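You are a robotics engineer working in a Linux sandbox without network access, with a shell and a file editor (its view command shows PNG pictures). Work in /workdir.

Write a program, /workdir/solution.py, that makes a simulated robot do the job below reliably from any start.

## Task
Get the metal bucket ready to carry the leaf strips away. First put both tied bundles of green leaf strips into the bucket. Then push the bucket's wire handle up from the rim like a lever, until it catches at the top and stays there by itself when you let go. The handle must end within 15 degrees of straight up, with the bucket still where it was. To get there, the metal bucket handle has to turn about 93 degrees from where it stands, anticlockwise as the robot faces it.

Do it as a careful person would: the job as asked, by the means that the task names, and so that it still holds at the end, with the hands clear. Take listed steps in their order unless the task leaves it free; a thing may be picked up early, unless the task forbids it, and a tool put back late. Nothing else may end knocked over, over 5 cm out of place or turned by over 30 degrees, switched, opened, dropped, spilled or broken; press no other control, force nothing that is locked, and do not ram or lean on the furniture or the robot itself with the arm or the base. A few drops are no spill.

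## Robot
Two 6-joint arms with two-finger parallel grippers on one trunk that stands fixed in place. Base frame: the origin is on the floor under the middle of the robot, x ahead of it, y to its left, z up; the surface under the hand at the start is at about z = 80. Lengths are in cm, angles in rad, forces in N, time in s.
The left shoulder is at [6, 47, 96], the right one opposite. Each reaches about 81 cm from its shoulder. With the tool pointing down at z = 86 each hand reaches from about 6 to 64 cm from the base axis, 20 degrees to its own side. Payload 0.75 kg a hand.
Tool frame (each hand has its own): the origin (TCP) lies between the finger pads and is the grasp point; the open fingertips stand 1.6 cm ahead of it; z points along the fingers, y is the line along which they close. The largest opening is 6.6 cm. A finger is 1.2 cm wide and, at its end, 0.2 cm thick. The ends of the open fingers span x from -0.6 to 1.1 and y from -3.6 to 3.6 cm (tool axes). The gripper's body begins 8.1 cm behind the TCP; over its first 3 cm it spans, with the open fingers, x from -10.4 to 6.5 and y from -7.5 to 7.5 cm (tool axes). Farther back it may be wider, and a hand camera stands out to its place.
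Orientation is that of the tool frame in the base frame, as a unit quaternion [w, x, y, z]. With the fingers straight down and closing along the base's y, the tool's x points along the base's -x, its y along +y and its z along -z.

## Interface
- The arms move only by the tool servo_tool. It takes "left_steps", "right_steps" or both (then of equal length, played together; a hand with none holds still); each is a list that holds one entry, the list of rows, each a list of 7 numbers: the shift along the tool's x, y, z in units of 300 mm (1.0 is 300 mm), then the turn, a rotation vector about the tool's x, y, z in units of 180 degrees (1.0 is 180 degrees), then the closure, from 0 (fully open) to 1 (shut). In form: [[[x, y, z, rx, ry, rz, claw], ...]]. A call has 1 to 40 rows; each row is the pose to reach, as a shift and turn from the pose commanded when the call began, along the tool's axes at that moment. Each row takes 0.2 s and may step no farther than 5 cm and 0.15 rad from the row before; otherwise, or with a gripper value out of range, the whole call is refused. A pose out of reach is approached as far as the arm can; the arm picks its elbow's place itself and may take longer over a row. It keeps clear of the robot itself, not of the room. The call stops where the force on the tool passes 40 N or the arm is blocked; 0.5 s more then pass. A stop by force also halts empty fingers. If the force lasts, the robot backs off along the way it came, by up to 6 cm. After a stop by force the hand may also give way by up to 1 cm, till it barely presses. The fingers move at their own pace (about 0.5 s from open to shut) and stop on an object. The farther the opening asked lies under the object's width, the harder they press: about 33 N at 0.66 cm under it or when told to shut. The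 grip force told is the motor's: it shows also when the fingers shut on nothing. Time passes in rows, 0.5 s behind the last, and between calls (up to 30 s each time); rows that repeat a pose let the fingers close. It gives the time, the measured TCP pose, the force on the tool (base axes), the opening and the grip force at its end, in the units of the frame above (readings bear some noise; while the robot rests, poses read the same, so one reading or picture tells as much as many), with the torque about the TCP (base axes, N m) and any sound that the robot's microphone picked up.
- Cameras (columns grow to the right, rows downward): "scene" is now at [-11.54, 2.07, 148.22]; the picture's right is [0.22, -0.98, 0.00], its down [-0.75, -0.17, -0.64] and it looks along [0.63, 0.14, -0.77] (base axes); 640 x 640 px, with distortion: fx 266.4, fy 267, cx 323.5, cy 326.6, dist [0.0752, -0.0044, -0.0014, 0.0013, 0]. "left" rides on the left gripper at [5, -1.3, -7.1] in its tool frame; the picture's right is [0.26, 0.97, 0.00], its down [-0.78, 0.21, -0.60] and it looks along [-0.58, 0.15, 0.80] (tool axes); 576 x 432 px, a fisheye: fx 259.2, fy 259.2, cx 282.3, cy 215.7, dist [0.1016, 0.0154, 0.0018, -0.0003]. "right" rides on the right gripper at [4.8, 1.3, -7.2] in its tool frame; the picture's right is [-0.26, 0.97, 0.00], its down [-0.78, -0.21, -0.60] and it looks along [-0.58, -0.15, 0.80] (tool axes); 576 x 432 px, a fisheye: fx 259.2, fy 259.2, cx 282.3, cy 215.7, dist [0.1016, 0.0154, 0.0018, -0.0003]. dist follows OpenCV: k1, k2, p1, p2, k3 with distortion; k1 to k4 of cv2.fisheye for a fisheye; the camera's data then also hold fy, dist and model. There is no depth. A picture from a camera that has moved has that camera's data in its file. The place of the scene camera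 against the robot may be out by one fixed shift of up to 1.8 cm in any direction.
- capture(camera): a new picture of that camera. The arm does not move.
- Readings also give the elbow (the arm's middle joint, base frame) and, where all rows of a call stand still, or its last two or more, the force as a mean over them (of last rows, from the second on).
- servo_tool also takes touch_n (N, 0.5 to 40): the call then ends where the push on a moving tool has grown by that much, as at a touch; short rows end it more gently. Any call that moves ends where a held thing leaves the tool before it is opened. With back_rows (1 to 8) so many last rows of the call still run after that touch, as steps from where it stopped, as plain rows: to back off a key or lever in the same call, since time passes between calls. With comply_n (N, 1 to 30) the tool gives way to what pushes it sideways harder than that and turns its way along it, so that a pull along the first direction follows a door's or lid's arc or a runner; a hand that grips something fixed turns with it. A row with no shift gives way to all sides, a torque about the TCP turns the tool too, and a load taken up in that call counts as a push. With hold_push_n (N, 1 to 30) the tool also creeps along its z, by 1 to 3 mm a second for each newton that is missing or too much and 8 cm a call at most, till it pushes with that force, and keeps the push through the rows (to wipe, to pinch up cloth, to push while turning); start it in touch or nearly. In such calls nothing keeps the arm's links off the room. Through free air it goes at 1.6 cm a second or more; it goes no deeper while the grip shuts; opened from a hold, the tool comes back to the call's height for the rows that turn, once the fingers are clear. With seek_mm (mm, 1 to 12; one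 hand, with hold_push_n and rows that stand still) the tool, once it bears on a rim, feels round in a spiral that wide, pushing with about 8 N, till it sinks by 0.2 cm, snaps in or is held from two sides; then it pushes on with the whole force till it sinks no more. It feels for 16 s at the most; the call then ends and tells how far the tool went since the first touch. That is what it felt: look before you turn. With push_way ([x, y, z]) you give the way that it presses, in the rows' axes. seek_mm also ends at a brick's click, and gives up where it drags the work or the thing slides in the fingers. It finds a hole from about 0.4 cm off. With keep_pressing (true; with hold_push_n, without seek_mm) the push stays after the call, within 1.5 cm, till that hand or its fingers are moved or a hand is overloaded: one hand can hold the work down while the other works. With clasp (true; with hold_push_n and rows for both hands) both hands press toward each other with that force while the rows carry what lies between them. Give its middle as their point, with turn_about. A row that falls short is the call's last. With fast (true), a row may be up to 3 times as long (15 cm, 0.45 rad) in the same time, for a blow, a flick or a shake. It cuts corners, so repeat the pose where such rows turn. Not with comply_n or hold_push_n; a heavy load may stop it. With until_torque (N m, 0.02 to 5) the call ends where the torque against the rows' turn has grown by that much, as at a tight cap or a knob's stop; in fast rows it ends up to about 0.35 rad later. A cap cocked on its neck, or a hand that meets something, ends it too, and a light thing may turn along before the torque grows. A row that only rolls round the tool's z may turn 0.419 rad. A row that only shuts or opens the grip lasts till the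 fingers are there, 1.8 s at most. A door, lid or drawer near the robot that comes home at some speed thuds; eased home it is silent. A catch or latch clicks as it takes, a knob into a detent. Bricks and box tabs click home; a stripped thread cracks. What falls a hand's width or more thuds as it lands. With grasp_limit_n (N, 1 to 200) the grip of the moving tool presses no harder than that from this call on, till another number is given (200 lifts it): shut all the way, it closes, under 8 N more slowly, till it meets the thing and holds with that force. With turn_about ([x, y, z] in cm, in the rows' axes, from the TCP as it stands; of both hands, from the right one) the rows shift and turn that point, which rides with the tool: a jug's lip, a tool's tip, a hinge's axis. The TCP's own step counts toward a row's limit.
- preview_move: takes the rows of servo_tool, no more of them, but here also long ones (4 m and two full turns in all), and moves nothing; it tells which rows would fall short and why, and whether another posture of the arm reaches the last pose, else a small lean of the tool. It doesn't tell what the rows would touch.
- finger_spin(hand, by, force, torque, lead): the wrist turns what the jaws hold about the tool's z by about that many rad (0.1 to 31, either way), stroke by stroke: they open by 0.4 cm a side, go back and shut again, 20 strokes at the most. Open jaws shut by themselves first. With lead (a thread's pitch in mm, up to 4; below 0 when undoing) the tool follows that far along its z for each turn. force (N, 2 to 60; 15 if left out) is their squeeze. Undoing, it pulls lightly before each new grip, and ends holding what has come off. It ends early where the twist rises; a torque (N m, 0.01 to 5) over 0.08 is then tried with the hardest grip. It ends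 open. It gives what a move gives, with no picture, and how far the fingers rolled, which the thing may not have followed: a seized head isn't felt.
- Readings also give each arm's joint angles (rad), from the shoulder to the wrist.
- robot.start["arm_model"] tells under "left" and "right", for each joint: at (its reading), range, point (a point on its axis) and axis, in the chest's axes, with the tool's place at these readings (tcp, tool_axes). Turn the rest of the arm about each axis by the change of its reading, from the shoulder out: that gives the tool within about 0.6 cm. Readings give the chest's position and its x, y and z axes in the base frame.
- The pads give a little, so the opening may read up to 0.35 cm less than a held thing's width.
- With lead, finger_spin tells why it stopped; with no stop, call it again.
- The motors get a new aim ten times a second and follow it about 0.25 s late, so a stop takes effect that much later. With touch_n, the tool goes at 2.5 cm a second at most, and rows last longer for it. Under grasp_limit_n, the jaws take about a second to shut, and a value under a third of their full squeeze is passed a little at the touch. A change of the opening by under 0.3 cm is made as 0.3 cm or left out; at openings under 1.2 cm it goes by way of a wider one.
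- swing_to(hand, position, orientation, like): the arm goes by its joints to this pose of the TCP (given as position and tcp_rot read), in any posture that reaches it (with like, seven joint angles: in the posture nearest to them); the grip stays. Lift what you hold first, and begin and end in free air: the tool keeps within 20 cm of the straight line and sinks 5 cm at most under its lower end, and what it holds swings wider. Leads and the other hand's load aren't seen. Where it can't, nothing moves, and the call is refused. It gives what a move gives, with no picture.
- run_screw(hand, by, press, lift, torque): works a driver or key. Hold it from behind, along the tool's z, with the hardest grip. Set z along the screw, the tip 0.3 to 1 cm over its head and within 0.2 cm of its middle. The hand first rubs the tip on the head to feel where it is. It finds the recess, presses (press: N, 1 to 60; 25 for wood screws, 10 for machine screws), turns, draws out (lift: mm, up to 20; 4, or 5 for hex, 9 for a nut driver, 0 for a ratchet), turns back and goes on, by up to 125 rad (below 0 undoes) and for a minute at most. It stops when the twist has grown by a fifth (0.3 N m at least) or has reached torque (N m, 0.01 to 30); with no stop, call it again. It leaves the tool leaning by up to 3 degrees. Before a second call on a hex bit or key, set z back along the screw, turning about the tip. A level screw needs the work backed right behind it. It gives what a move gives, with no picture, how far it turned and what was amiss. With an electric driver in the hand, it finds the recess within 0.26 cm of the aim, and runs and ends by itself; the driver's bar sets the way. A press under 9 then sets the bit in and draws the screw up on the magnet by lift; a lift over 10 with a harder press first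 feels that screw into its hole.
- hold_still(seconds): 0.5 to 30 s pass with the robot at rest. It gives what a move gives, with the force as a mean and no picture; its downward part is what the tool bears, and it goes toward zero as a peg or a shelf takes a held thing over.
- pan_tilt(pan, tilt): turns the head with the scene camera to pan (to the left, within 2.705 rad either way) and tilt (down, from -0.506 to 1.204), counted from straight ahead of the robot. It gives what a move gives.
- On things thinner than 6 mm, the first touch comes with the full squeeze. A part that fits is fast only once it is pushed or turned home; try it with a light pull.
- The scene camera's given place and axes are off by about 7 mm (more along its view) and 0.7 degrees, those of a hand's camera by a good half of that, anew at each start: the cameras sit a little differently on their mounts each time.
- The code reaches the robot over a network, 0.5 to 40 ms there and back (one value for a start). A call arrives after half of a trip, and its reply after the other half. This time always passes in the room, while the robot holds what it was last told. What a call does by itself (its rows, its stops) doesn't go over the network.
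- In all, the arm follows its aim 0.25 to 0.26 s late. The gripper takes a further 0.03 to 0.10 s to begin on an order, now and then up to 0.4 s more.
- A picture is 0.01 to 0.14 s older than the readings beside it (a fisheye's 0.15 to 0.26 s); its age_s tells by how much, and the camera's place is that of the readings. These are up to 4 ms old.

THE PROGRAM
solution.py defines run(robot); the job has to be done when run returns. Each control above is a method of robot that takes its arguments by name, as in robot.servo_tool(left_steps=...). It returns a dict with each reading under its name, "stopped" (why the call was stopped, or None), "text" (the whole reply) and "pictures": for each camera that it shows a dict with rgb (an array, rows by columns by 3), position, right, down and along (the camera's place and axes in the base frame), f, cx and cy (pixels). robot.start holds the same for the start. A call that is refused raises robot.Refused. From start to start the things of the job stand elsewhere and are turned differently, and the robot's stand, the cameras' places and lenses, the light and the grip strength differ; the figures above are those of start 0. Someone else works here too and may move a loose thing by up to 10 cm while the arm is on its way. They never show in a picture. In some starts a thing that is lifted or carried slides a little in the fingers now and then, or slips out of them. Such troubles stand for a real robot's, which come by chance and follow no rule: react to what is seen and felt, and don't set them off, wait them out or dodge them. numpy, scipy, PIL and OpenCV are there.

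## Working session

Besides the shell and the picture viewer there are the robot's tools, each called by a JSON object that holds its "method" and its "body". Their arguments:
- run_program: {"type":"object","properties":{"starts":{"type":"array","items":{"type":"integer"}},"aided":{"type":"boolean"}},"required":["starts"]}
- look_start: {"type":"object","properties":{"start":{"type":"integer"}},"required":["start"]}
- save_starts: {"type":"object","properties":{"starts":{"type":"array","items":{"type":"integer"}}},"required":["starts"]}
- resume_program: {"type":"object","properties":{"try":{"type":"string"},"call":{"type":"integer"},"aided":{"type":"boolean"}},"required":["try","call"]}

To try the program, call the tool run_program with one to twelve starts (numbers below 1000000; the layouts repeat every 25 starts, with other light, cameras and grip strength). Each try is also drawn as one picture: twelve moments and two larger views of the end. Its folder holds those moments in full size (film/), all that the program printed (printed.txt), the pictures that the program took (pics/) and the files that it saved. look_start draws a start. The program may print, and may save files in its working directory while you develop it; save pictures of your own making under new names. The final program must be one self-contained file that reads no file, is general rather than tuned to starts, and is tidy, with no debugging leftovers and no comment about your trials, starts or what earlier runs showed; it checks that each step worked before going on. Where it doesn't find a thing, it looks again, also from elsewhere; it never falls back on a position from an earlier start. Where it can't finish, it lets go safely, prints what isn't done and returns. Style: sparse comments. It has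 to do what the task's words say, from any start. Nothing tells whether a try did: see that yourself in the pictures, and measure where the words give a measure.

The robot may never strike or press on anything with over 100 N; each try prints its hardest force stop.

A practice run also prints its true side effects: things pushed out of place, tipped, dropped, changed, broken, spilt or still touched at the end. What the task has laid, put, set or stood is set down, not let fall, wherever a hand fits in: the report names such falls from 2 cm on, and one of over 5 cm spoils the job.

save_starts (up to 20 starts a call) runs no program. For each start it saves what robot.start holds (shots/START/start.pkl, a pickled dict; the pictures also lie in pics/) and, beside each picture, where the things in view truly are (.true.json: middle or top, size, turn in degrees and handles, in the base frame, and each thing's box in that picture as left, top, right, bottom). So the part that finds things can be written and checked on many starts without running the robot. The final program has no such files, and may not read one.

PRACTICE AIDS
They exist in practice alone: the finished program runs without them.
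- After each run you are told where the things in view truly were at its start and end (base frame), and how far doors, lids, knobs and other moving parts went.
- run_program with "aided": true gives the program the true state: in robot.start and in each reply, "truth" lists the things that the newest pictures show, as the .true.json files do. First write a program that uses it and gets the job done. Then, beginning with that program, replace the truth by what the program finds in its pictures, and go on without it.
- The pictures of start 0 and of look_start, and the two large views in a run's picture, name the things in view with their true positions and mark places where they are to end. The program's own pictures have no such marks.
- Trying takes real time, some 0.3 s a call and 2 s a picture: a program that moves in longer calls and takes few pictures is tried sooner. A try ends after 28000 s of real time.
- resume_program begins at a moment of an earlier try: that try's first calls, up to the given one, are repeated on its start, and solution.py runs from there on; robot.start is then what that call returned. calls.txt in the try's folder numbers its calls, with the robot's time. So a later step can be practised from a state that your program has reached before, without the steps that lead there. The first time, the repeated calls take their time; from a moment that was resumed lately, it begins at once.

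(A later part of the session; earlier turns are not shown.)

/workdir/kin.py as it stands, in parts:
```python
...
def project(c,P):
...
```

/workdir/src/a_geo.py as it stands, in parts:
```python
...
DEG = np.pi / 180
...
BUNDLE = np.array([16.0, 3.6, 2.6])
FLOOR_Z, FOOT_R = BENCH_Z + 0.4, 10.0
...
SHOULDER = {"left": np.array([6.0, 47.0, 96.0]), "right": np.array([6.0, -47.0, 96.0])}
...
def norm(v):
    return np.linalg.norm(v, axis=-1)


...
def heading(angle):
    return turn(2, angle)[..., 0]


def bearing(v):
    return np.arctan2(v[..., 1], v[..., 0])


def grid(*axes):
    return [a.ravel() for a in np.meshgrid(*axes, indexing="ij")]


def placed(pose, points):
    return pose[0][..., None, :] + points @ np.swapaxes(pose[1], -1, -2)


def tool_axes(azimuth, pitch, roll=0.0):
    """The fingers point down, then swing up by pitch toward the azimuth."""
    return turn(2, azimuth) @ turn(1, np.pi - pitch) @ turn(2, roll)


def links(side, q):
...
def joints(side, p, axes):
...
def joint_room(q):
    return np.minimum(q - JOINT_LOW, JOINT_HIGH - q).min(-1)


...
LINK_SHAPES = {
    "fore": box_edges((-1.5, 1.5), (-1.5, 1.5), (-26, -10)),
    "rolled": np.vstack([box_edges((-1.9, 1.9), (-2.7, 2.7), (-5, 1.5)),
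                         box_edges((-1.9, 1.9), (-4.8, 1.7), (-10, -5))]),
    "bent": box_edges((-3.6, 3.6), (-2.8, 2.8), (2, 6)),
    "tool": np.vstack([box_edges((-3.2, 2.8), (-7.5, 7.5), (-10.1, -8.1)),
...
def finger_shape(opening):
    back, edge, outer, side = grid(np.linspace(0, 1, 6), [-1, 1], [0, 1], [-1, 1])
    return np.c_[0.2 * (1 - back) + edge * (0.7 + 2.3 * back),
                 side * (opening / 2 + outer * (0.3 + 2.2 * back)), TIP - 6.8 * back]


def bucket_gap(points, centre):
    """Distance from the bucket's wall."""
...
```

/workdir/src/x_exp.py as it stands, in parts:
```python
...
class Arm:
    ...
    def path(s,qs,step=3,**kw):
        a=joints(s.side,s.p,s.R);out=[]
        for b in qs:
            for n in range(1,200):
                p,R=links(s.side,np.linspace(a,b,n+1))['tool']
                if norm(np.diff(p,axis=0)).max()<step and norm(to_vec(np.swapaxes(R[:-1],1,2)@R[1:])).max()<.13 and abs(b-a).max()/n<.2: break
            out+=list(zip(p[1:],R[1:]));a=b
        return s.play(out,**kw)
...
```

{"method": "run_program", "body": {"starts": [16,14], "aided": true}}

```text
start 16: the program crashed; ended at 60 s after 62 calls; force stops 0; side effects: zinc bucket/bail is still touched; picture: runs/006_start16/film.png
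truly, at the start (base frame, cm): fresh strip bundle middle [28.9, 46.2, 81.3], turned 11.0 degrees; metal bucket middle [36.0, 3.0, 93.0], turned 0.0 degrees; fresh strip bundle middle [35.1, 24.4, 81.3], turned 20.0 degrees; metal bucket handle middle [36.0, -6.3, 103.5], turned to 93.0 degrees (shut 93.0, open -93.0); leaf trimming middle [54.0, -43.5, 80.2], turned 25.0 degrees; cabbage seedling middle [58.8, 42.8, 86.5], turned 0.0 degrees
truly, at the end (base frame, cm): metal bucket middle [36.0, 3.2, 93.0], turned -1.0 degrees; fresh strip bundle middle [35.1, 24.4, 81.3], turned 20.0 degrees; metal bucket handle middle [36.0, 2.7, 113.3], turned to 3.2 degrees (shut 93.0, open -93.0); cabbage seedling middle [58.8, 42.8, 86.5], turned 0.0 degrees; cabbage seedling middle [57.5, 34.0, 86.3], turned 0.0 degrees; part of a fresh leaf strip middle [51.5, -14.7, 80.1], turned to 3.2 degrees (shut 0.0, open 45.0)
truly, parts that move: metal bucket handle turns from 93 (shut) to -93 (open) degrees: 93 at the start, 3.2 to 93 on the way, 3.2 at the end; left bench drawer slides from 0 (shut) to 320 (open) mm: 0 at the start, 0 to 0 on the way, 0 at the end; part of a fresh leaf strip turns from 0 (shut) to 45 (open) degrees: 3.8 at the start, 3.8 to 3.8 on the way, 3.8 at the end; part of a fresh leaf strip turns from 0 (shut) to 45 (open) degrees: 3.7 at the start, 3.7 to 3.7 on the way, 3.7 at the end; part of a fresh leaf strip turns from 0 (shut) to 45 (open) degrees: 3.2 at the start, 3.2 to 3.2 on the way, 3.2 at the end; part of a fresh leaf strip turns from 0 (shut) to 45 (open) degrees: -0 at the start, -0 to -0 on the way, -0 at the end; part of a fresh leaf strip turns from 0 (shut) to 45 (open) degrees: -0 at the start, -0 to -0 on the way, -0 at the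 end; part of a fresh leaf strip turns from 0 (shut) to 45 (open) degrees: 0 at the start, 0 to 0 on the way, 0 at the end
0.09 -0.26 -0.41] [-0.8 -0.1 -0.1] F [-6.0, -11.4, -7.0] w 0.0 
    53 right ('bundle', [37.3, 2.3, 81.7], -51.0, 0, [80.4, 83.0]) ('bucket', [36.0, 3.2, 93.0], -1.0, 0, [80.0, 106.0]) ('handle', [36.0, -1.3, 112.1], 29.6, None, None)
54 a20 56.6 cmd [ 29.8  -1.7 114.3] err [ 0.08 -0.22 -0.49] [-0.8 -0.4 -0.2] F [-5.6, -12.7, -7.7] w 0.0 
    55 right ('bundle', [37.3, 2.3, 81.7], -51.0, 0, [80.4, 83.0]) ('bucket', [36.0, 3.2, 93.0], -1.0, 0, [80.0, 106.0]) ('handle', [36.0, 0.2, 112.8], 19.1, None, None)
56 a15 57.6 cmd [ 29.7  -0.6 114.7] err [ 0.05 -0.19 -0.52] [-0.9 -0.4 -0.1] F [-5.8, -12.3, -8.4] w 0.0 
    57 right ('bundle', [37.3, 2.3, 81.7], -51.0, 0, [80.4, 83.0]) ('bucket', [36.0, 3.2, 93.0], -1.0, 0, [80.0, 106.0]) ('handle', [36.0, 1.0, 113.0], 13.7, None, None)
58 a10 58.5 cmd [ 29.7   0.5 114.9] err [ 0.11 -0.21 -0.47] [-0.8 -0.3  0. ] F [-7.2, -13.9, -8.9] w 0.0 
    59 right ('bundle', [37.3, 2.3, 81.7], -51.0, 0, [80.4, 83.0]) ('bucket', [36.0, 3.2, 93.0], -1.0, 0, [80.0, 106.0]) ('handle', [36.0, 1.9, 113.2], 8.4, None, None)
60 a5 59.6 cmd [ 29.7   1.6 115.1] err [ 0.29 -0.2  -0.51] [-0.6 -0.3  0.4] F [-6.2, -13.1, -9.7] w 0.0 
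    61 right ('bundle', [37.3, 2.3, 81.7], -51.0, 0, [80.4, 83.0]) ('bucket', [36.0, 3.2, 93.0], -1.0, 0, [80.0, 106.0]) ('handle', [36.0, 2.7, 113.3], 3.3, None, None)
62 a0 60.4 cmd [ 29.7   2.7 115.1] err [ 0.3  -1.29 -0.56] [ 0.6 -0.9  0.5] F [-5.6, -13.7, -8.3] w 0.0  right hand out of reach, approached as far as the arm can: row 1 (row 1: joint 6 at its end (1 is at the shoulder); short by 0.7 cm and 0.017 rad)
Traceback (most recent call last):
  File "solution.py", line 227, in run
    try: main(robot)
         ~~~~^^^^^^^
  File "solution.py", line 262, in main
    A.go(*pose(a*DEG,dep),step=.6,tag=f'a{a}');cap(robot,'right')
    ~~~~^^^^^^^^^^^^^^^^^^^^^^^^^^^^^^^^^^^^^^
  File "solution.py", line 184, in go
    return s.play([(s.p+d*k/n,s.R@from_vec(w*k/n)) for k in list(range(1,n+1))+[n]*hold],**kw)
           ~~~~~~^^^^^^^^^^^^^^^^^^^^^^^^^^^^^^^^^^^^^^^^^^^^^^^^^^^^^^^^^^^^^^^^^^^^^^^^^^^^^
  File "solution.py", line 178, in play
    if o['stopped'] or 'out of reach' in o['text']: raise StopIteration
                                                    ^^^^^^^^^^^^^^^^^^^
StopIteration

start 14: the program ran to its end; ended at 67 s after 69 calls; force stops 0; side effects: none; picture: runs/006_start14/film.png
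truly, at the start (base frame, cm): fresh strip bundle middle [38.8, 31.1, 81.3], turned 174.0 degrees; metal bucket middle [41.0, -12.0, 93.0], turned 0.0 degrees; fresh strip bundle middle [42.9, 12.6, 81.3], turned -174.0 degrees; metal bucket handle middle [41.0, -21.3, 103.5], turned to 93.0 degrees (shut 93.0, open -93.0); part of a fresh leaf strip middle [57.2, -42.3, 80.4], turned to -3.8 degrees (shut 0.0, open 45.0)
truly, at the end (base frame, cm): fresh strip bundle middle [35.8, 26.9, 81.3], turned 177.0 degrees; metal bucket middle [40.7, -8.8, 93.0], turned -9.0 degrees; fresh strip bundle middle [42.9, 12.6, 81.3], turned -174.0 degrees; metal bucket handle middle [40.4, -10.8, 113.1], turned to 12.7 degrees (shut 93.0, open -93.0)
truly, parts that move: metal bucket handle turns from 93 (shut) to -93 (open) degrees: 93 at the start, 12.7 to 93 on the way, 12.7 at the end; part of a fresh leaf strip turns from 0 (shut) to 45 (open) degrees: -3.8 at the start, -3.8 to -0 on the way, -0 at the end; left bench drawer slides from 0 (shut) to 320 (open) mm: 0 at the start, 0 to 0 on the way, 0 at the end; part of a fresh leaf strip turns from 0 (shut) to 45 (open) degrees: 0 at the start, 0 to 0 on the way, 0 at the end; part of a fresh leaf strip turns from 0 (shut) to 45 (open) degrees: 0 at the start, 0 to 0 on the way, 0 at the end; part of a fresh leaf strip turns from 0 (shut) to 45 (open) degrees: 0 at the start, 0 to 0 on the way, 0 at the end; part of a fresh leaf strip turns from 0 (shut) to 45 (open) degrees: 0 at the start, 0 to 0 on the way, 0 at the end; part of a fresh leaf strip turns from 0 (shut) to 45 (open) degrees: 0 at the start, 0 to 0 on the way, 0 at the end
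105.3], 83.7, None, None)
48 a60 54.6 cmd [ 34.7 -23.8 108.9] err [-0.05 -0.19 -1.01] [-0.6  1.1 -0.1] F [0.0, -5.0, -8.9] w 0.0 
    49 right ('bucket', [40.3, -10.0, 93.5], -9.0, 3, [79.6, 107.4]) ('handle', [39.2, -18.4, 106.5], 80.0, None, None)
50 a45 56.4 cmd [ 34.9 -21.3 111.2] err [-0.22 -0.21 -0.56] [-0.5  0.5  0.1] F [-6.7, -4.9, -5.3] w 0.0 
    51 right ('bucket', [40.7, -8.8, 93.0], -9.0, 0, [80.0, 106.0]) ('handle', [39.4, -16.8, 108.5], 60.9, None, None)
52 a30 58.3 cmd [ 34.8 -18.7 113.3] err [-0.24 -0.22 -0.33] [-0.7 -0.2 -0. ] F [-9.2, -7.4, -5.9] w 0.0 
    53 right ('bucket', [40.7, -8.8, 93.0], -9.0, 0, [80.0, 106.0]) ('handle', [39.6, -15.4, 110.4], 46.1, None, None)
54 a20 59.6 cmd [ 34.8 -16.7 114.3] err [-0.1  -0.34 -0.32] [-0.5 -0.2 -0.1] F [-9.3, -7.1, -7.7] w 0.0 
    55 right ('bucket', [40.7, -8.8, 93.0], -9.0, 0, [80.0, 106.0]) ('handle', [39.8, -14.3, 111.4], 36.7, None, None)
56 a15 60.7 cmd [ 34.7 -15.6 114.7] err [-0.07 -0.23 -0.32] [-0.6 -0.   0. ] F [-7.0, -7.3, -5.8] w 0.0 
    57 right ('bucket', [40.7, -8.8, 93.0], -9.0, 0, [80.0, 106.0]) ('handle', [39.9, -13.6, 111.9], 31.7, None, None)
58 a10 61.7 cmd [ 34.7 -14.5 114.9] err [-0.14 -0.18 -0.3 ] [-0.6 -0.3 -0.2] F [-8.2, -7.1, -7.7] w 0.0 
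    59 right ('bucket', [40.7, -8.8, 93.0], -9.0, 0, [80.0, 106.0]) ('handle', [40.0, -12.9, 112.3], 26.6, None, None)
60 a5 62.7 cmd [ 34.7 -13.4 115.1] err [-0.06 -0.21 -0.47] [-0.7 -0.2 -0.2] F [-8.8, -9.1, -7.8] w 0.0 
    61 right ('bucket', [40.7, -8.8, 93.0], -9.0, 0, [80.0, 106.0]) ('handle', [40.1, -12.3, 112.6], 22.5, None, None)
62 a0 63.7 cmd [ 34.7 -12.3 115.1] err [-0.07 -0.22 -0.45] [-0.7 -0.2 -0.1] F [-7.4, -8.4, -8.3] w 0.0 
    63 right ('bucket', [40.7, -8.8, 93.0], -9.0, 0, [80.0, 106.0]) ('handle', [40.3, -11.6, 112.8], 17.7, None, None)
64 a-5 64.7 cmd [ 34.7 -11.2 115.1] err [-0.11 -0.19 -0.41] [-0.6 -0.3 -0. ] F [-8.7, -8.7, -8.3] w 0.0 
    65 right ('bucket', [40.7, -8.8, 93.0], -9.0, 0, [80.0, 106.0]) ('handle', [40.4, -10.8, 113.1], 12.7, None, None)
    66 scene ('bucket', [40.7, -8.8, 93.0], -9.0, 0, [80.0, 106.0]) ('handle', [40.4, -10.8, 113.1], 12.7, None, None)
67 back 67.2 cmd [ 32.6 -18.6 118.6] err [ 0.28  0.33 -0.69] [-0.9  0.2  0.1] F [7.7, 8.8, 6.6] w 0.0 
    68 right ('bucket', [40.7, -8.8, 93.0], -9.0, 0, [80.0, 106.0]) ('handle', [40.4, -10.8, 113.1], 12.7, None, None)
    69 scene ('bucket', [40.7, -8.8, 93.0], -9.0, 0, [80.0, 106.0]) ('handle', [40.4, -10.8, 113.1], 12.7, None, None)
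```

```bash
cd /workdir; f(){ sed -e "s/('bucket', \[[^]]*\], 0.0, 0, \[80.0, 106.0\])//; s/('handle', \[[^]]*\], 93.0, None, None)//; s/, None, None//" $1 | grep -v "scene" | grep -v "t *$" | cut -c1-170; }; f runs/006_start16/printed.txt | sed -n 2,34p; echo; f runs/006_start14/printed.txt | sed -n '2,10p;17,32p'; python3 -c "
import cv2,numpy as np,pickle
ims=[]
for r,ns in (('16',[2,7,16,22,24,31,38,43]),('14',[5,7,38,43])):
  L=pickle.load(open(f'runs/006_start{r}/log.pkl','rb'))
  for n in ns:
    while not [k for k in L[n]['pictures'] if k!='scene']: n-=1
    im=list(L[n]['pictures'].values())[0]['rgb'][...,::-1].copy();cv2.putText(im,r+':'+str(n),(30,30),0,1,(0,255,255),2)
    ims.append(cv2.resize(im,None,fx=.8,fy=.8,interpolation=cv2.INTER_AREA))
cv2.imwrite('v/a.png',np.vstack([np.hstack(ims[i*3:i*3+3]) for i in range(4)]))
"
```

```text
1 pre 2.9 cmd [35.1 47.4 89. ] err [ 0.21 -0.04  0.59] [-0.2 -0.8 -0.3] F [2.6, -0.5, 5.1] w 6.61 
4 at 4.8 cmd [35.1 47.4 82. ] err [ 0.44 -0.    0.46] [ 0.2 -0.7  0. ] F [2.5, 1.2, 6.4] w 6.61 
6 grip 7.5 cmd [35.1 47.4 82. ] err [ 0.45 -0.    0.44] [ 0.2 -0.7  0. ] F [4.2, 1.6, 6.4] w 3.34 
8 lift 8.5 cmd [35.1 47.4 88. ] err [-0.27 -0.07 -0.95] [-0.2  1.7  0.1] F [-1.3, -0.2, -9.9] w 3.34 
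    9 left ('bundle', [28.1, 46.2, 86.2], 12.0, 2, [84.6, 87.9])  
10 lift 10.3 cmd [ 35.1  47.4 102. ] err [ 0.14 -0.   -0.48] [-0.3  1.6 -0.1] F [11.1, 2.0, 1.7] w 3.34 
    11 left ('bundle', [30.4, 46.7, 96.8], 12.0, 33, [91.3, 102.3])  
12 over 15.5 cmd [ 38.3  -0.3 126. ] err [-0.09  0.03 -0.42] [1.  0.2 0.3] F [-13.1, 19.6, -18.7] w 3.34 
    13 left ('bundle', [38.6, -0.8, 118.3], -48.0, 83, [110.2, 126.4])  
15 in 18.9 cmd [ 38.3  -0.3 112. ] err [ 0.17 -0.53 -2.16] [ 2.3  0.8 -0.2] F [16.2, -25.0, 12.1] w 3.34 
    16 left ('bundle', [37.5, 0.9, 102.9], -55.0, 62, [95.3, 110.6])  
18 in 22.7 cmd [38.3 -0.3 96. ] err [ 0.04 -0.11 -0.26] [ 0.8 -0.2 -0.4] F [3.3, -5.5, 4.9] w 3.34 
    19 left ('bundle', [37.4, 1.2, 88.8], -57.0, 63, [81.1, 96.6])  
21 down 24.4 cmd [38.3 -0.3 93.6] err [ 0.25 -0.41  1.32] [-1.1 -1.3  0. ] F [5.4, -7.7, 12.6] w 3.34 
    22 left ('bundle', [37.5, 0.9, 88.1], -56.0, 62, [80.4, 95.8])  
23 open 25.8 cmd [38.3 -0.3 93.6] err [ 0.11 -0.04  0.18] [ 0.3 -0.7 -0. ] F [1.2, -1.9, 4.7] w 5.24 
    24 left ('bundle', [37.3, 2.0, 81.7], -50.0, 0, [80.4, 83.0])  
25 out 32.5 cmd [ 38.3  -0.3 126. ] err [-0.   -0.1  -0.41] [ 0.8 -0.2  0. ] F [-11.9, 19.9, -20.0] w 5.24 
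    26 left ('bundle', [37.3, 2.0, 81.7], -50.0, 0, [80.4, 83.0])  
27 home 36.3 cmd [ 30.  40. 112.] err [ 0.65 -0.41 -0.4 ] [ 0.3  0.3 -0.3] F [12.2, -4.5, 6.4] w 5.24 
    28 left ('bundle', [37.3, 2.0, 81.7], -50.0, 0, [80.4, 83.0])  
30 look 41.5 cmd [ 27.6 -15.  112.2] err [ 0.29  0.2  -0.64] [-1.2 -0.2  0.2] F [9.2, 8.0, 4.2] w 0.0 
    31 right ('bundle', [37.3, 2.0, 81.7], -50.0, 0, [80.4, 83.0])  
33 pre 43.2 cmd [ 28.  -14.1  99.2] err [ 0.52 -0.19  0.22] [-0.3 -0.8 -0.1] F [1.6, 1.1, 7.7] w 0.0 
    34 right ('bundle', [37.3, 2.0, 81.7], -50.0, 0, [80.4, 83.0])  
35 under 44.3 cmd [ 29.3 -11.4  99.2] err [ 0.04 -0.38 -0.25] [-0.4 -0.2 -0. ] F [-7.0, -9.1, 1.3] w 0.0 
    36 right ('bundle', [37.3, 2.0, 81.7], -50.0, 0, [80.4, 83.0])  
37 under 45.5 cmd [ 29.3 -11.4 101.7] err [ 0.12 -0.23 -1.41] [-1.6  0.5 -0.2] F [0.4, -0.8, -12.0] w 0.0 
    38 right ('bundle', [37.3, 2.0, 81.7], -50.0, 0, [80.4, 83.0])  
40 a88 46.8 cmd [ 29.3 -11.4 103.4] err [ 0.02 -0.14 -1.41] [-1.8  0.4  0.2] F [0.4, -0.7, -10.6] w 0.0 
    41 right ('bundle', [37.3, 2.0, 81.7], -50.0, 0, [80.4, 83.0])  
42 a82 47.9 cmd [ 29.3 -11.3 104.8] err [ 0.02 -0.18 -1.47] [-1.7  0.7 -0.3] F [2.6, -1.3, -12.1] w 0.0 
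    43 right ('bundle', [37.3, 2.0, 81.7], -50.0, 0, [80.4, 83.0])  ('handle', [36.0, -6.3, 103.9], 90.7)

1 pre 3.9 cmd [45.1 30.4 89. ] err [0.02 0.22 0.14] [ 0.4  0.1 -0.1] F [-18.8, 6.7, 0.4] w 6.59 
4 at 5.7 cmd [45.1 30.4 82. ] err [0.4  0.03 1.54] [-1.  -0.9 -0.8] F [6.2, -1.3, 19.0] w 6.57 
    5 left ('bundle', [36.1, 26.4, 81.1], 176.0, 1, [79.7, 82.5])  
6 grip 9.3 cmd [45.1 30.4 82. ] err [0.14 0.25 0.2 ] [ 0.1 -0.2  0.3] F [3.0, -0.1, 4.6] w 0.0 
8 lift 10.3 cmd [45.1 30.4 88. ] err [-0.19  0.41 -2.  ] [1.  2.1 0.1] F [-0.8, 0.2, -7.6] w 0.0 
10 lift 12.1 cmd [ 45.1  30.4 102. ] err [ 0.33 -0.01 -1.17] [0.7 1.9 0.2] F [18.2, -6.2, 4.7] w 0.0 
12 over 17.3 cmd [ 40.5 -11.1 126. ] err [ 0.06 -0.11 -0.29] [ 0.7 -0.1  0.2] F [2.0, -2.4, 7.1] w 0.0 
15 in 20.7 cmd [ 42.5 -14.6 112. ] err [ 0.03 -0.1  -0.88] [ 1.3  0.1 -0.1] F [-14.3, 21.5, -8.8] w 0.0 
18 in 24.7 cmd [ 42.  -13.7  96. ] err [-0.   -0.04 -0.6 ] [ 0.7 -0.  -0.3] F [-15.8, 26.8, -4.5] w 0.0 
35 under 47.2 cmd [ 34.3 -26.4  99.2] err [-0.28 -0.14 -0.05] [-0.2  0.1  0.3] F [-9.8, -3.4, 2.1] w 0.0 
37 under 48.4 cmd [ 34.3 -26.4 101.7] err [-0.06 -0.09 -0.75] [-0.4  1.4  0.3] F [1.0, -1.2, -10.1] w 0.0 
40 a88 49.6 cmd [ 34.3 -26.4 103.4] err [-0.11 -0.14 -0.83] [-0.3  1.1 -0.1] F [0.6, -2.0, -9.5] w 0.0 
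42 a82 50.8 cmd [ 34.3 -26.3 104.8] err [-0.06 -0.17 -0.89] [-0.4  1.4 -0.1] F [0.1, -2.0, -11.3] w 0.0 
    43 right  ('handle', [41.0, -21.3, 103.7], 91.6)
44 a76 52.0 cmd [ 34.2 -26.1 106.2] err [-0.08 -0.15 -0.93] [-0.3  1.  -0.1] F [1.5, -3.5, -9.8] w 0.0 
    45 right  ('handle', [41.0, -21.2, 104.8], 85.1)
46 a70 53.2 cmd [ 34.3 -25.6 107.5] err [-0.09 -0.12 -1.43] [-1.   1.8 -0. ] F [2.8, -2.6, -12.3] w 0.0 
    47 right ('bucket', [41.1, -11.7, 93.2], 0.0, 1, [79.8, 106.5]) ('handle', [41.1, -20.8, 105.3], 83.7)
48 a60 54.6 cmd [ 34.7 -23.8 108.9] err [-0.05 -0.19 -1.01] [-0.6  1.1 -0.1] F [0.0, -5.0, -8.9] w 0.0 
    49 right ('bucket', [40.3, -10.0, 93.5], -9.0, 3, [79.6, 107.4]) ('handle', [39.2, -18.4, 106.5], 80.0)
50 a45 56.4 cmd [ 34.9 -21.3 111.2] err [-0.22 -0.21 -0.56] [-0.5  0.5  0.1] F [-6.7, -4.9, -5.3] w 0.0 
    51 right ('bucket', [40.7, -8.8, 93.0], -9.0, 0, [80.0, 106.0]) ('handle', [39.4, -16.8, 108.5], 60.9)
52 a30 58.3 cmd [ 34.8 -18.7 113.3] err [-0.24 -0.22 -0.33] [-0.7 -0.2 -0. ] F [-9.2, -7.4, -5.9] w 0.0 
    53 right ('bucket', [40.7, -8.8, 93.0], -9.0, 0, [80.0, 106.0]) ('handle', [39.6, -15.4, 110.4], 46.1)
54 a20 59.6 cmd [ 34.8 -16.7 114.3] err [-0.1  -0.34 -0.32] [-0.5 -0.2 -0.1] F [-9.3, -7.1, -7.7] w 0.0 
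```

View /workdir/v/a.png

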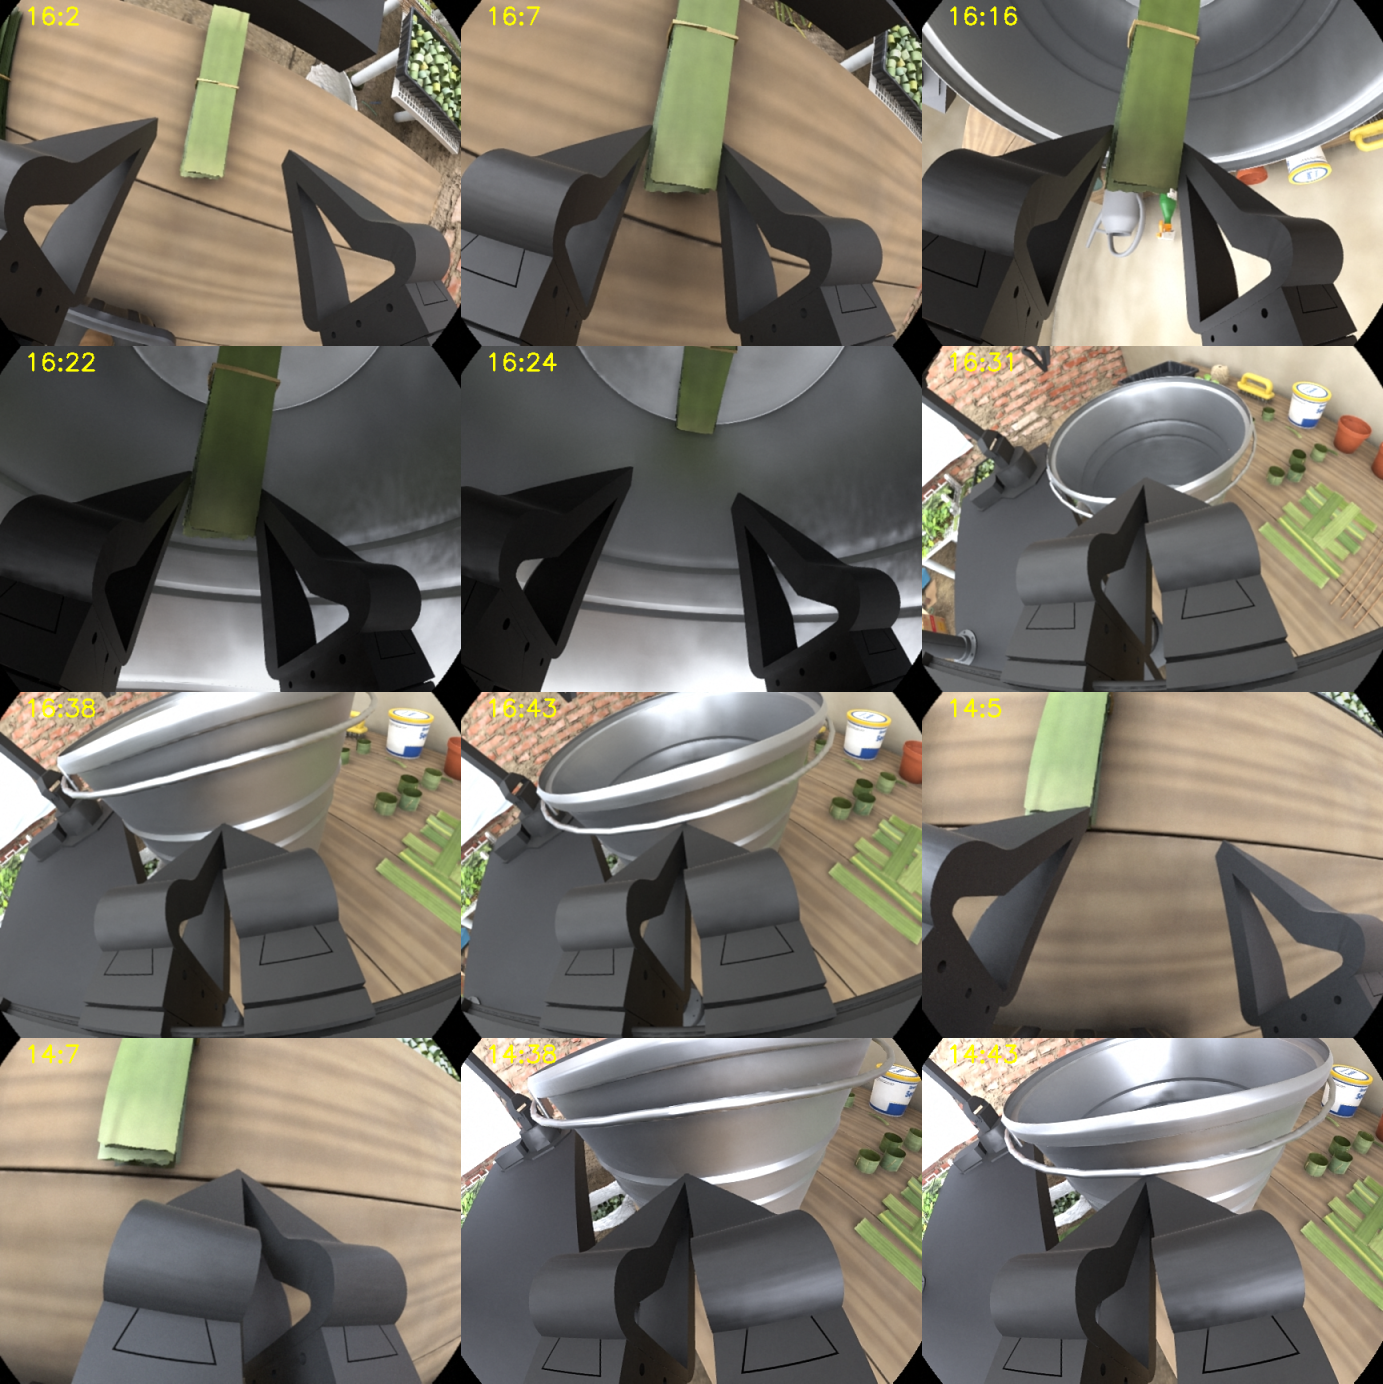

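```bash
cd /workdir; python3 -c "
import cv2,numpy as np,pickle
L=pickle.load(open(f'runs/006_start14/log.pkl','rb'))
for n in range(0,4): print(n,[t['centre'] for t in L[n]['truth'] if 'bundle' in t['name']])
ims=[]
for s,c in ((0,'right'),(1,'right'),(5,'right'),(14,'right'),(16,'right'),(22,'right'),(0,'left'),(3,'left')):
    d=pickle.load(open(f'shots/{s}/start.pkl','rb'))
    im=d['pictures'][c]['rgb'][110:260,140:440,::-1];im=(255*(im/255.)**0.7).astype(np.uint8)
    ims.append(cv2.resize(im,None,fx=2.4,fy=2.4,interpolation=cv2.INTER_CUBIC))
cv2.imwrite('v/a.png',np.vstack([np.hstack(ims[i*2:i*2+2]) for i in range(4)]))
"
```

```text
0 [[38.8, 31.1, 81.3], [42.9, 12.6, 81.3]]
1 [[38.8, 31.1, 81.3], [42.9, 12.6, 81.3]]
2 [[38.8, 31.1, 81.3], [42.9, 12.6, 81.3]]
3 [[38.8, 31.1, 81.3], [42.9, 12.6, 81.3]]
```

View /workdir/v/a.png

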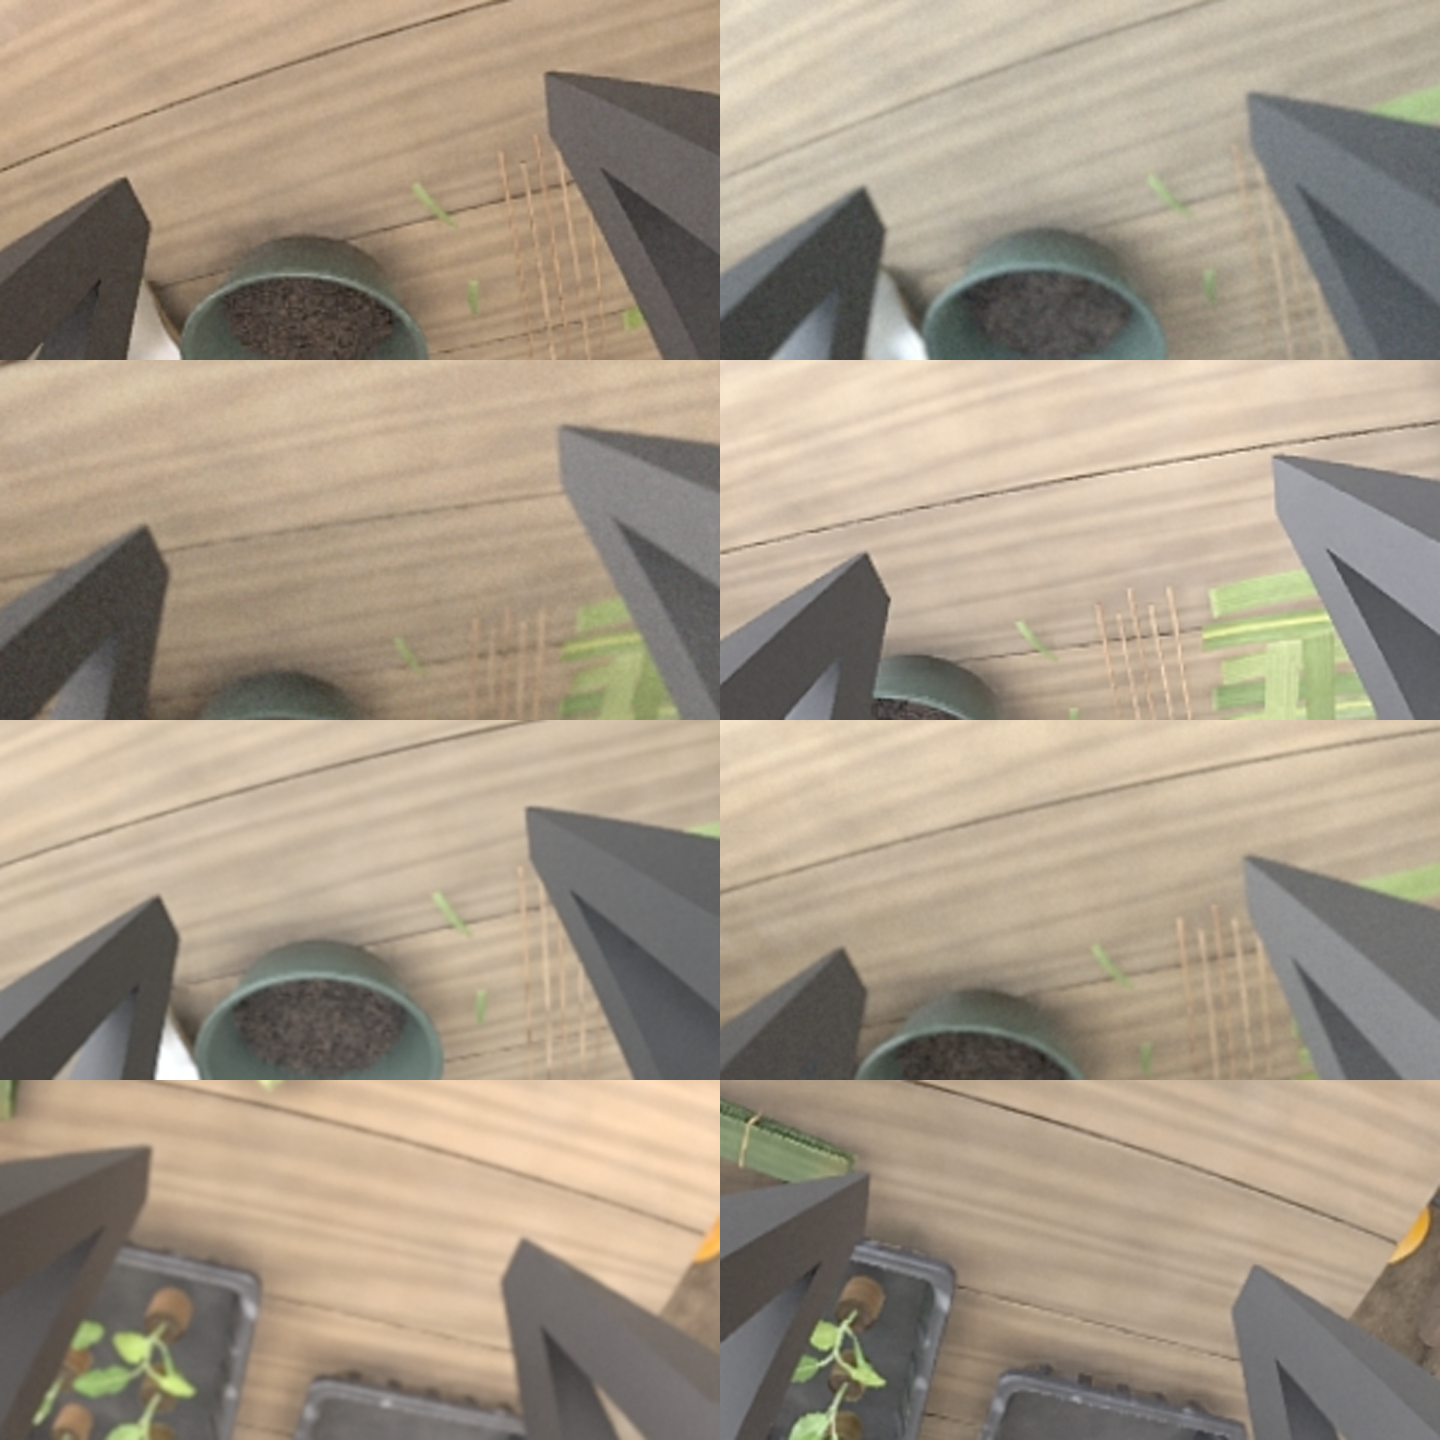

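```bash
cd /workdir; cat > tab.py <<'E'
import sys;sys.path.insert(0,'src')
from a_geo import *
np.set_printoptions(precision=1,suppress=True,linewidth=200)
def clear(q,c,opening=5):
    F=links('left',q)
    P=np.concatenate([placed(F[k],s) for k,s in LINK_SHAPES.items()]+[placed(F['tool'],finger_shape(opening))],-2)
    return bucket_gap(P,c).min(-1)
C=np.array(list(itertools.product((-.5,.5),repeat=3)))*BUNDLE
for c in [(36,3),(36,-2),(41,-2),(46,-2),(41,-7),(41,-12)]:
    c=np.array(c,float);az=bearing(c-SHOULDER['left'][:2]);print(c)
    for tau in (40,30,20,10,0,-20,-30,-40):
        R=tool_axes(0,-tau*DEG);sg=1 if tau>=0 else -1
        p=np.array([sg*5.8,0,0])-R[:,2]*.9
        load=(C-p)@R
        dr,dl,th,ro=grid(np.arange(-6,8,1.),[-2,0,2],np.arange(-5,60,5)*DEG,np.array([-160,-120,-90,-60,-30,0,30,60,90,120,160])*DEG)
        A=tool_axes(az,th,ro);P=np.r_[c,0]+dr[:,None]*heading(az)+dl[:,None]*heading(az+np.pi/2)
        P[:,2]=FLOOR_Z-placed((P,A),load)[...,2].min(-1)
        q=joints('left',P,A);lg=bucket_gap(placed((P,A),load),c).min(-1)
        ok=np.flatnonzero((joint_room(q)>0)&(lg>1)&(norm(placed((P,A),load)[...,:2]-c).max(-1)<10.5))
        if not len(ok): print('  ',tau,'none');continue
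        g=np.minimum(clear(q[ok],c),lg[ok]+.5);i=ok[g.argmax()]
        print('  ',tau,'gap %.1f'%g.max(),'dr',dr[i],dl[i],'pitch',round(th[i]/DEG),'roll',round(ro[i]/DEG),'z %.1f'%P[i,2],'elbow %.2f'%q[i,2])
E
python3 tab.py
```

```text
[36.  3.]
   40 gap 4.3 dr 5.0 0 pitch 35 roll 0 z 94.8 elbow 1.44
   30 gap 4.2 dr 5.0 0 pitch 35 roll 0 z 94.2 elbow 1.45
   20 gap 3.9 dr 4.0 0 pitch 30 roll 0 z 92.6 elbow 1.44
   10 gap 3.0 dr 5.0 0 pitch 30 roll 0 z 91.0 elbow 1.41
   0 gap 1.8 dr 6.0 0 pitch 30 roll 0 z 89.2 elbow 1.37
   -20 gap 2.5 dr 5.0 0 pitch 20 roll -160 z 91.1 elbow 1.19
   -30 gap 2.7 dr 5.0 0 pitch 20 roll -160 z 92.6 elbow 1.16
   -40 gap 2.8 dr 5.0 0 pitch 20 roll 160 z 93.9 elbow 1.13
[36. -2.]
   40 gap 4.3 dr 5.0 0 pitch 35 roll 0 z 94.8 elbow 1.19
   30 gap 4.1 dr 4.0 0 pitch 30 roll 0 z 93.8 elbow 1.16
   20 gap 3.4 dr 5.0 0 pitch 30 roll 0 z 92.6 elbow 1.12
   10 gap 2.3 dr 6.0 0 pitch 30 roll 0 z 91.0 elbow 1.07
   0 gap 1.0 dr 5.0 2 pitch 30 roll 0 z 89.2 elbow 1.17
   -20 gap 2.5 dr 5.0 0 pitch 20 roll 160 z 91.1 elbow 0.86
   -30 gap 2.7 dr 5.0 0 pitch 20 roll 160 z 92.6 elbow 0.81
   -40 gap 2.8 dr 5.0 0 pitch 20 roll -160 z 93.9 elbow 0.78
[41. -2.]
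   40 gap 4.2 dr 4.0 0 pitch 30 roll 0 z 94.6 elbow 0.93
   30 gap 4.0 dr 3.0 0 pitch 25 roll 0 z 93.3 elbow 0.90
   20 gap 3.0 dr 4.0 0 pitch 30 roll 0 z 92.6 elbow 0.98
   10 gap 1.8 dr 4.0 0 pitch 30 roll 0 z 91.0 elbow 1.01
   0 gap 0.4 dr 5.0 2 pitch 30 roll 0 z 89.2 elbow 0.96
   -20 gap 2.0 dr 6.0 0 pitch 30 roll -160 z 92.5 elbow 0.79
   -30 gap 2.5 dr 6.0 0 pitch 25 roll -160 z 93.2 elbow 0.52
   -40 gap 2.7 dr 6.0 0 pitch 25 roll 160 z 94.3 elbow 0.46
[46. -2.]
   40 gap 3.7 dr 3.0 0 pitch 30 roll 0 z 94.6 elbow 0.73
   30 gap 3.3 dr 2.0 0 pitch 25 roll 0 z 93.3 elbow 0.68
   20 gap 2.5 dr 2.0 0 pitch 30 roll 0 z 92.6 elbow 0.89
   10 gap 1.2 dr 3.0 0 pitch 35 roll 0 z 91.8 elbow 0.97
   0 gap 0.2 dr 4.0 0 pitch 45 roll 0 z 91.7 elbow 1.13
   -20 gap 1.5 dr 6.0 2 pitch 35 roll 160 z 93.1 elbow 0.60
   -30 gap 1.8 dr 7.0 0 pitch 40 roll -160 z 94.5 elbow 0.65
   -40 gap 2.0 dr 7.0 -2 pitch 40 roll -160 z 94.9 elbow 0.63
[41. -7.]
   40 gap 3.5 dr 3.0 0 pitch 30 roll 0 z 94.6 elbow 0.57
   30 gap 3.1 dr 2.0 0 pitch 30 roll 0 z 93.8 elbow 0.74
   20 gap 2.2 dr 2.0 0 pitch 30 roll 0 z 92.6 elbow 0.78
   10 gap 0.9 dr 3.0 0 pitch 35 roll 0 z 91.8 elbow 0.87
   0 gap 0.3 dr 4.0 0 pitch 45 roll 0 z 91.7 elbow 1.05
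   -20 gap 1.1 dr 6.0 2 pitch 40 roll 160 z 93.6 elbow 0.66
   -30 gap 1.3 dr 6.0 2 pitch 40 roll 160 z 94.5 elbow 0.63
   -40 gap 1.3 dr 6.0 -2 pitch 40 roll -160 z 94.9 elbow 0.61
[ 41. -12.]
   40 gap 1.6 dr 1.0 0 pitch 35 roll 0 z 94.8 elbow 0.45
   30 gap 1.1 dr 1.0 0 pitch 35 roll 0 z 94.2 elbow 0.49
   20 gap 0.8 dr 3.0 0 pitch 40 roll 0 z 93.7 elbow 0.43
   10 gap 0.3 dr 5.0 0 pitch 50 roll 0 z 93.6 elbow 0.62
   0 gap 0.2 dr 4.0 0 pitch 45 roll 0 z 91.7 elbow 0.61
   -20 gap 0.0 dr 1.0 0 pitch 35 roll -160 z 93.1 elbow 0.54
   -30 gap 0.2 dr 1.0 0 pitch 35 roll 160 z 94.2 elbow 0.49
   -40 gap 0.2 dr 1.0 0 pitch 35 roll -160 z 94.8 elbow 0.45
```

```bash
cd /workdir; cat > col.py <<'E'
from kin import *
import pickle,json
np.set_printoptions(precision=2,suppress=True,linewidth=200)
L=pickle.load(open('runs/004_start16/log.pkl','rb'))
print({(t['name'],str(t['centre']),str(t.get('size'))) for o in L for t in o['truth'] if 'seed' in t['name']})
ims=[]
for s in range(25):
    d=pickle.load(open(f'shots/{s}/start.pkl','rb'));out=[]
    for cam in ('scene','left'):
        c=d['pictures'][cam]
        im=np.log(cv2.GaussianBlur(c['rgb'].astype(np.float32),(0,0),.8)+10)
        ch=np.dstack([im[...,1]-im[...,0],im[...,2]-im[...,1],im[...,1]])
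        g=np.array([(x,y,80) for x in range(32,50) for y in range(20,60)],float)
        uv=project(c,g).astype(int);v=ch[uv[:,1],uv[:,0]];v=v[v[:,0]<np.median(v[:,0])];w=np.median(v,0)
        out+=[cam[0],w]
        for t in json.load(open(f'shots/{s}/pics/000_{cam}.true.json'))['things']:
            b=t['box'];p=(ch[b[1]:b[3],b[0]:b[2]]-w).reshape(-1,3)
            if 'bundle' in t['name'] and cam=='scene': out.append(np.median(p[p[:,0]>.2],0))
            if t['name']=='metal bucket' and cam=='scene': out+=['K',np.median(p[p[:,1]>.15],0)]
        if s in (1,7,16):
            r=ch-w;o=np.hstack([np.clip(r[...,0]*500+40,0,255),np.clip(r[...,1]*300+128,0,255)])
            ims.append(o[200:420].reshape(220,2,640)[:,:,150:500].reshape(220,700) if cam=='scene' else o[0:220].reshape(220,2,576)[:,:,0:350].reshape(220,700))
    if s%2: print(s,*out)
cv2.imwrite('v/a.png',np.vstack([np.hstack(ims[i*2:i*2+2]) for i in range(3)]))
E
python3 col.py
```

```text
{('cabbage seedling', '[57.5, 34.0, 86.3]', '[5.1, 9.3, 12.1]'), ('cabbage seedling', '[58.8, 42.8, 86.5]', '[5.0, 8.2, 12.5]'), ('cabbage seedling', '[67.5, 42.6, 85.6]', '[5.4, 7.0, 10.6]'), ('cabbage seedling', '[65.6, 32.9, 86.0]', '[7.0, 5.5, 11.4]'), ('seedling tray', '[66.5, 38.5, 82.5]', '[32.0, 24.0, 5.0]')}Traceback (most recent call last):
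  File "/workdir/col.py", line 17, in <module>
    b=t['box'];p=(ch[b[1]:b[3],b[0]:b[2]]-w).reshape(-1,3)
      ~^^^^^^^
KeyError: 'box'
```

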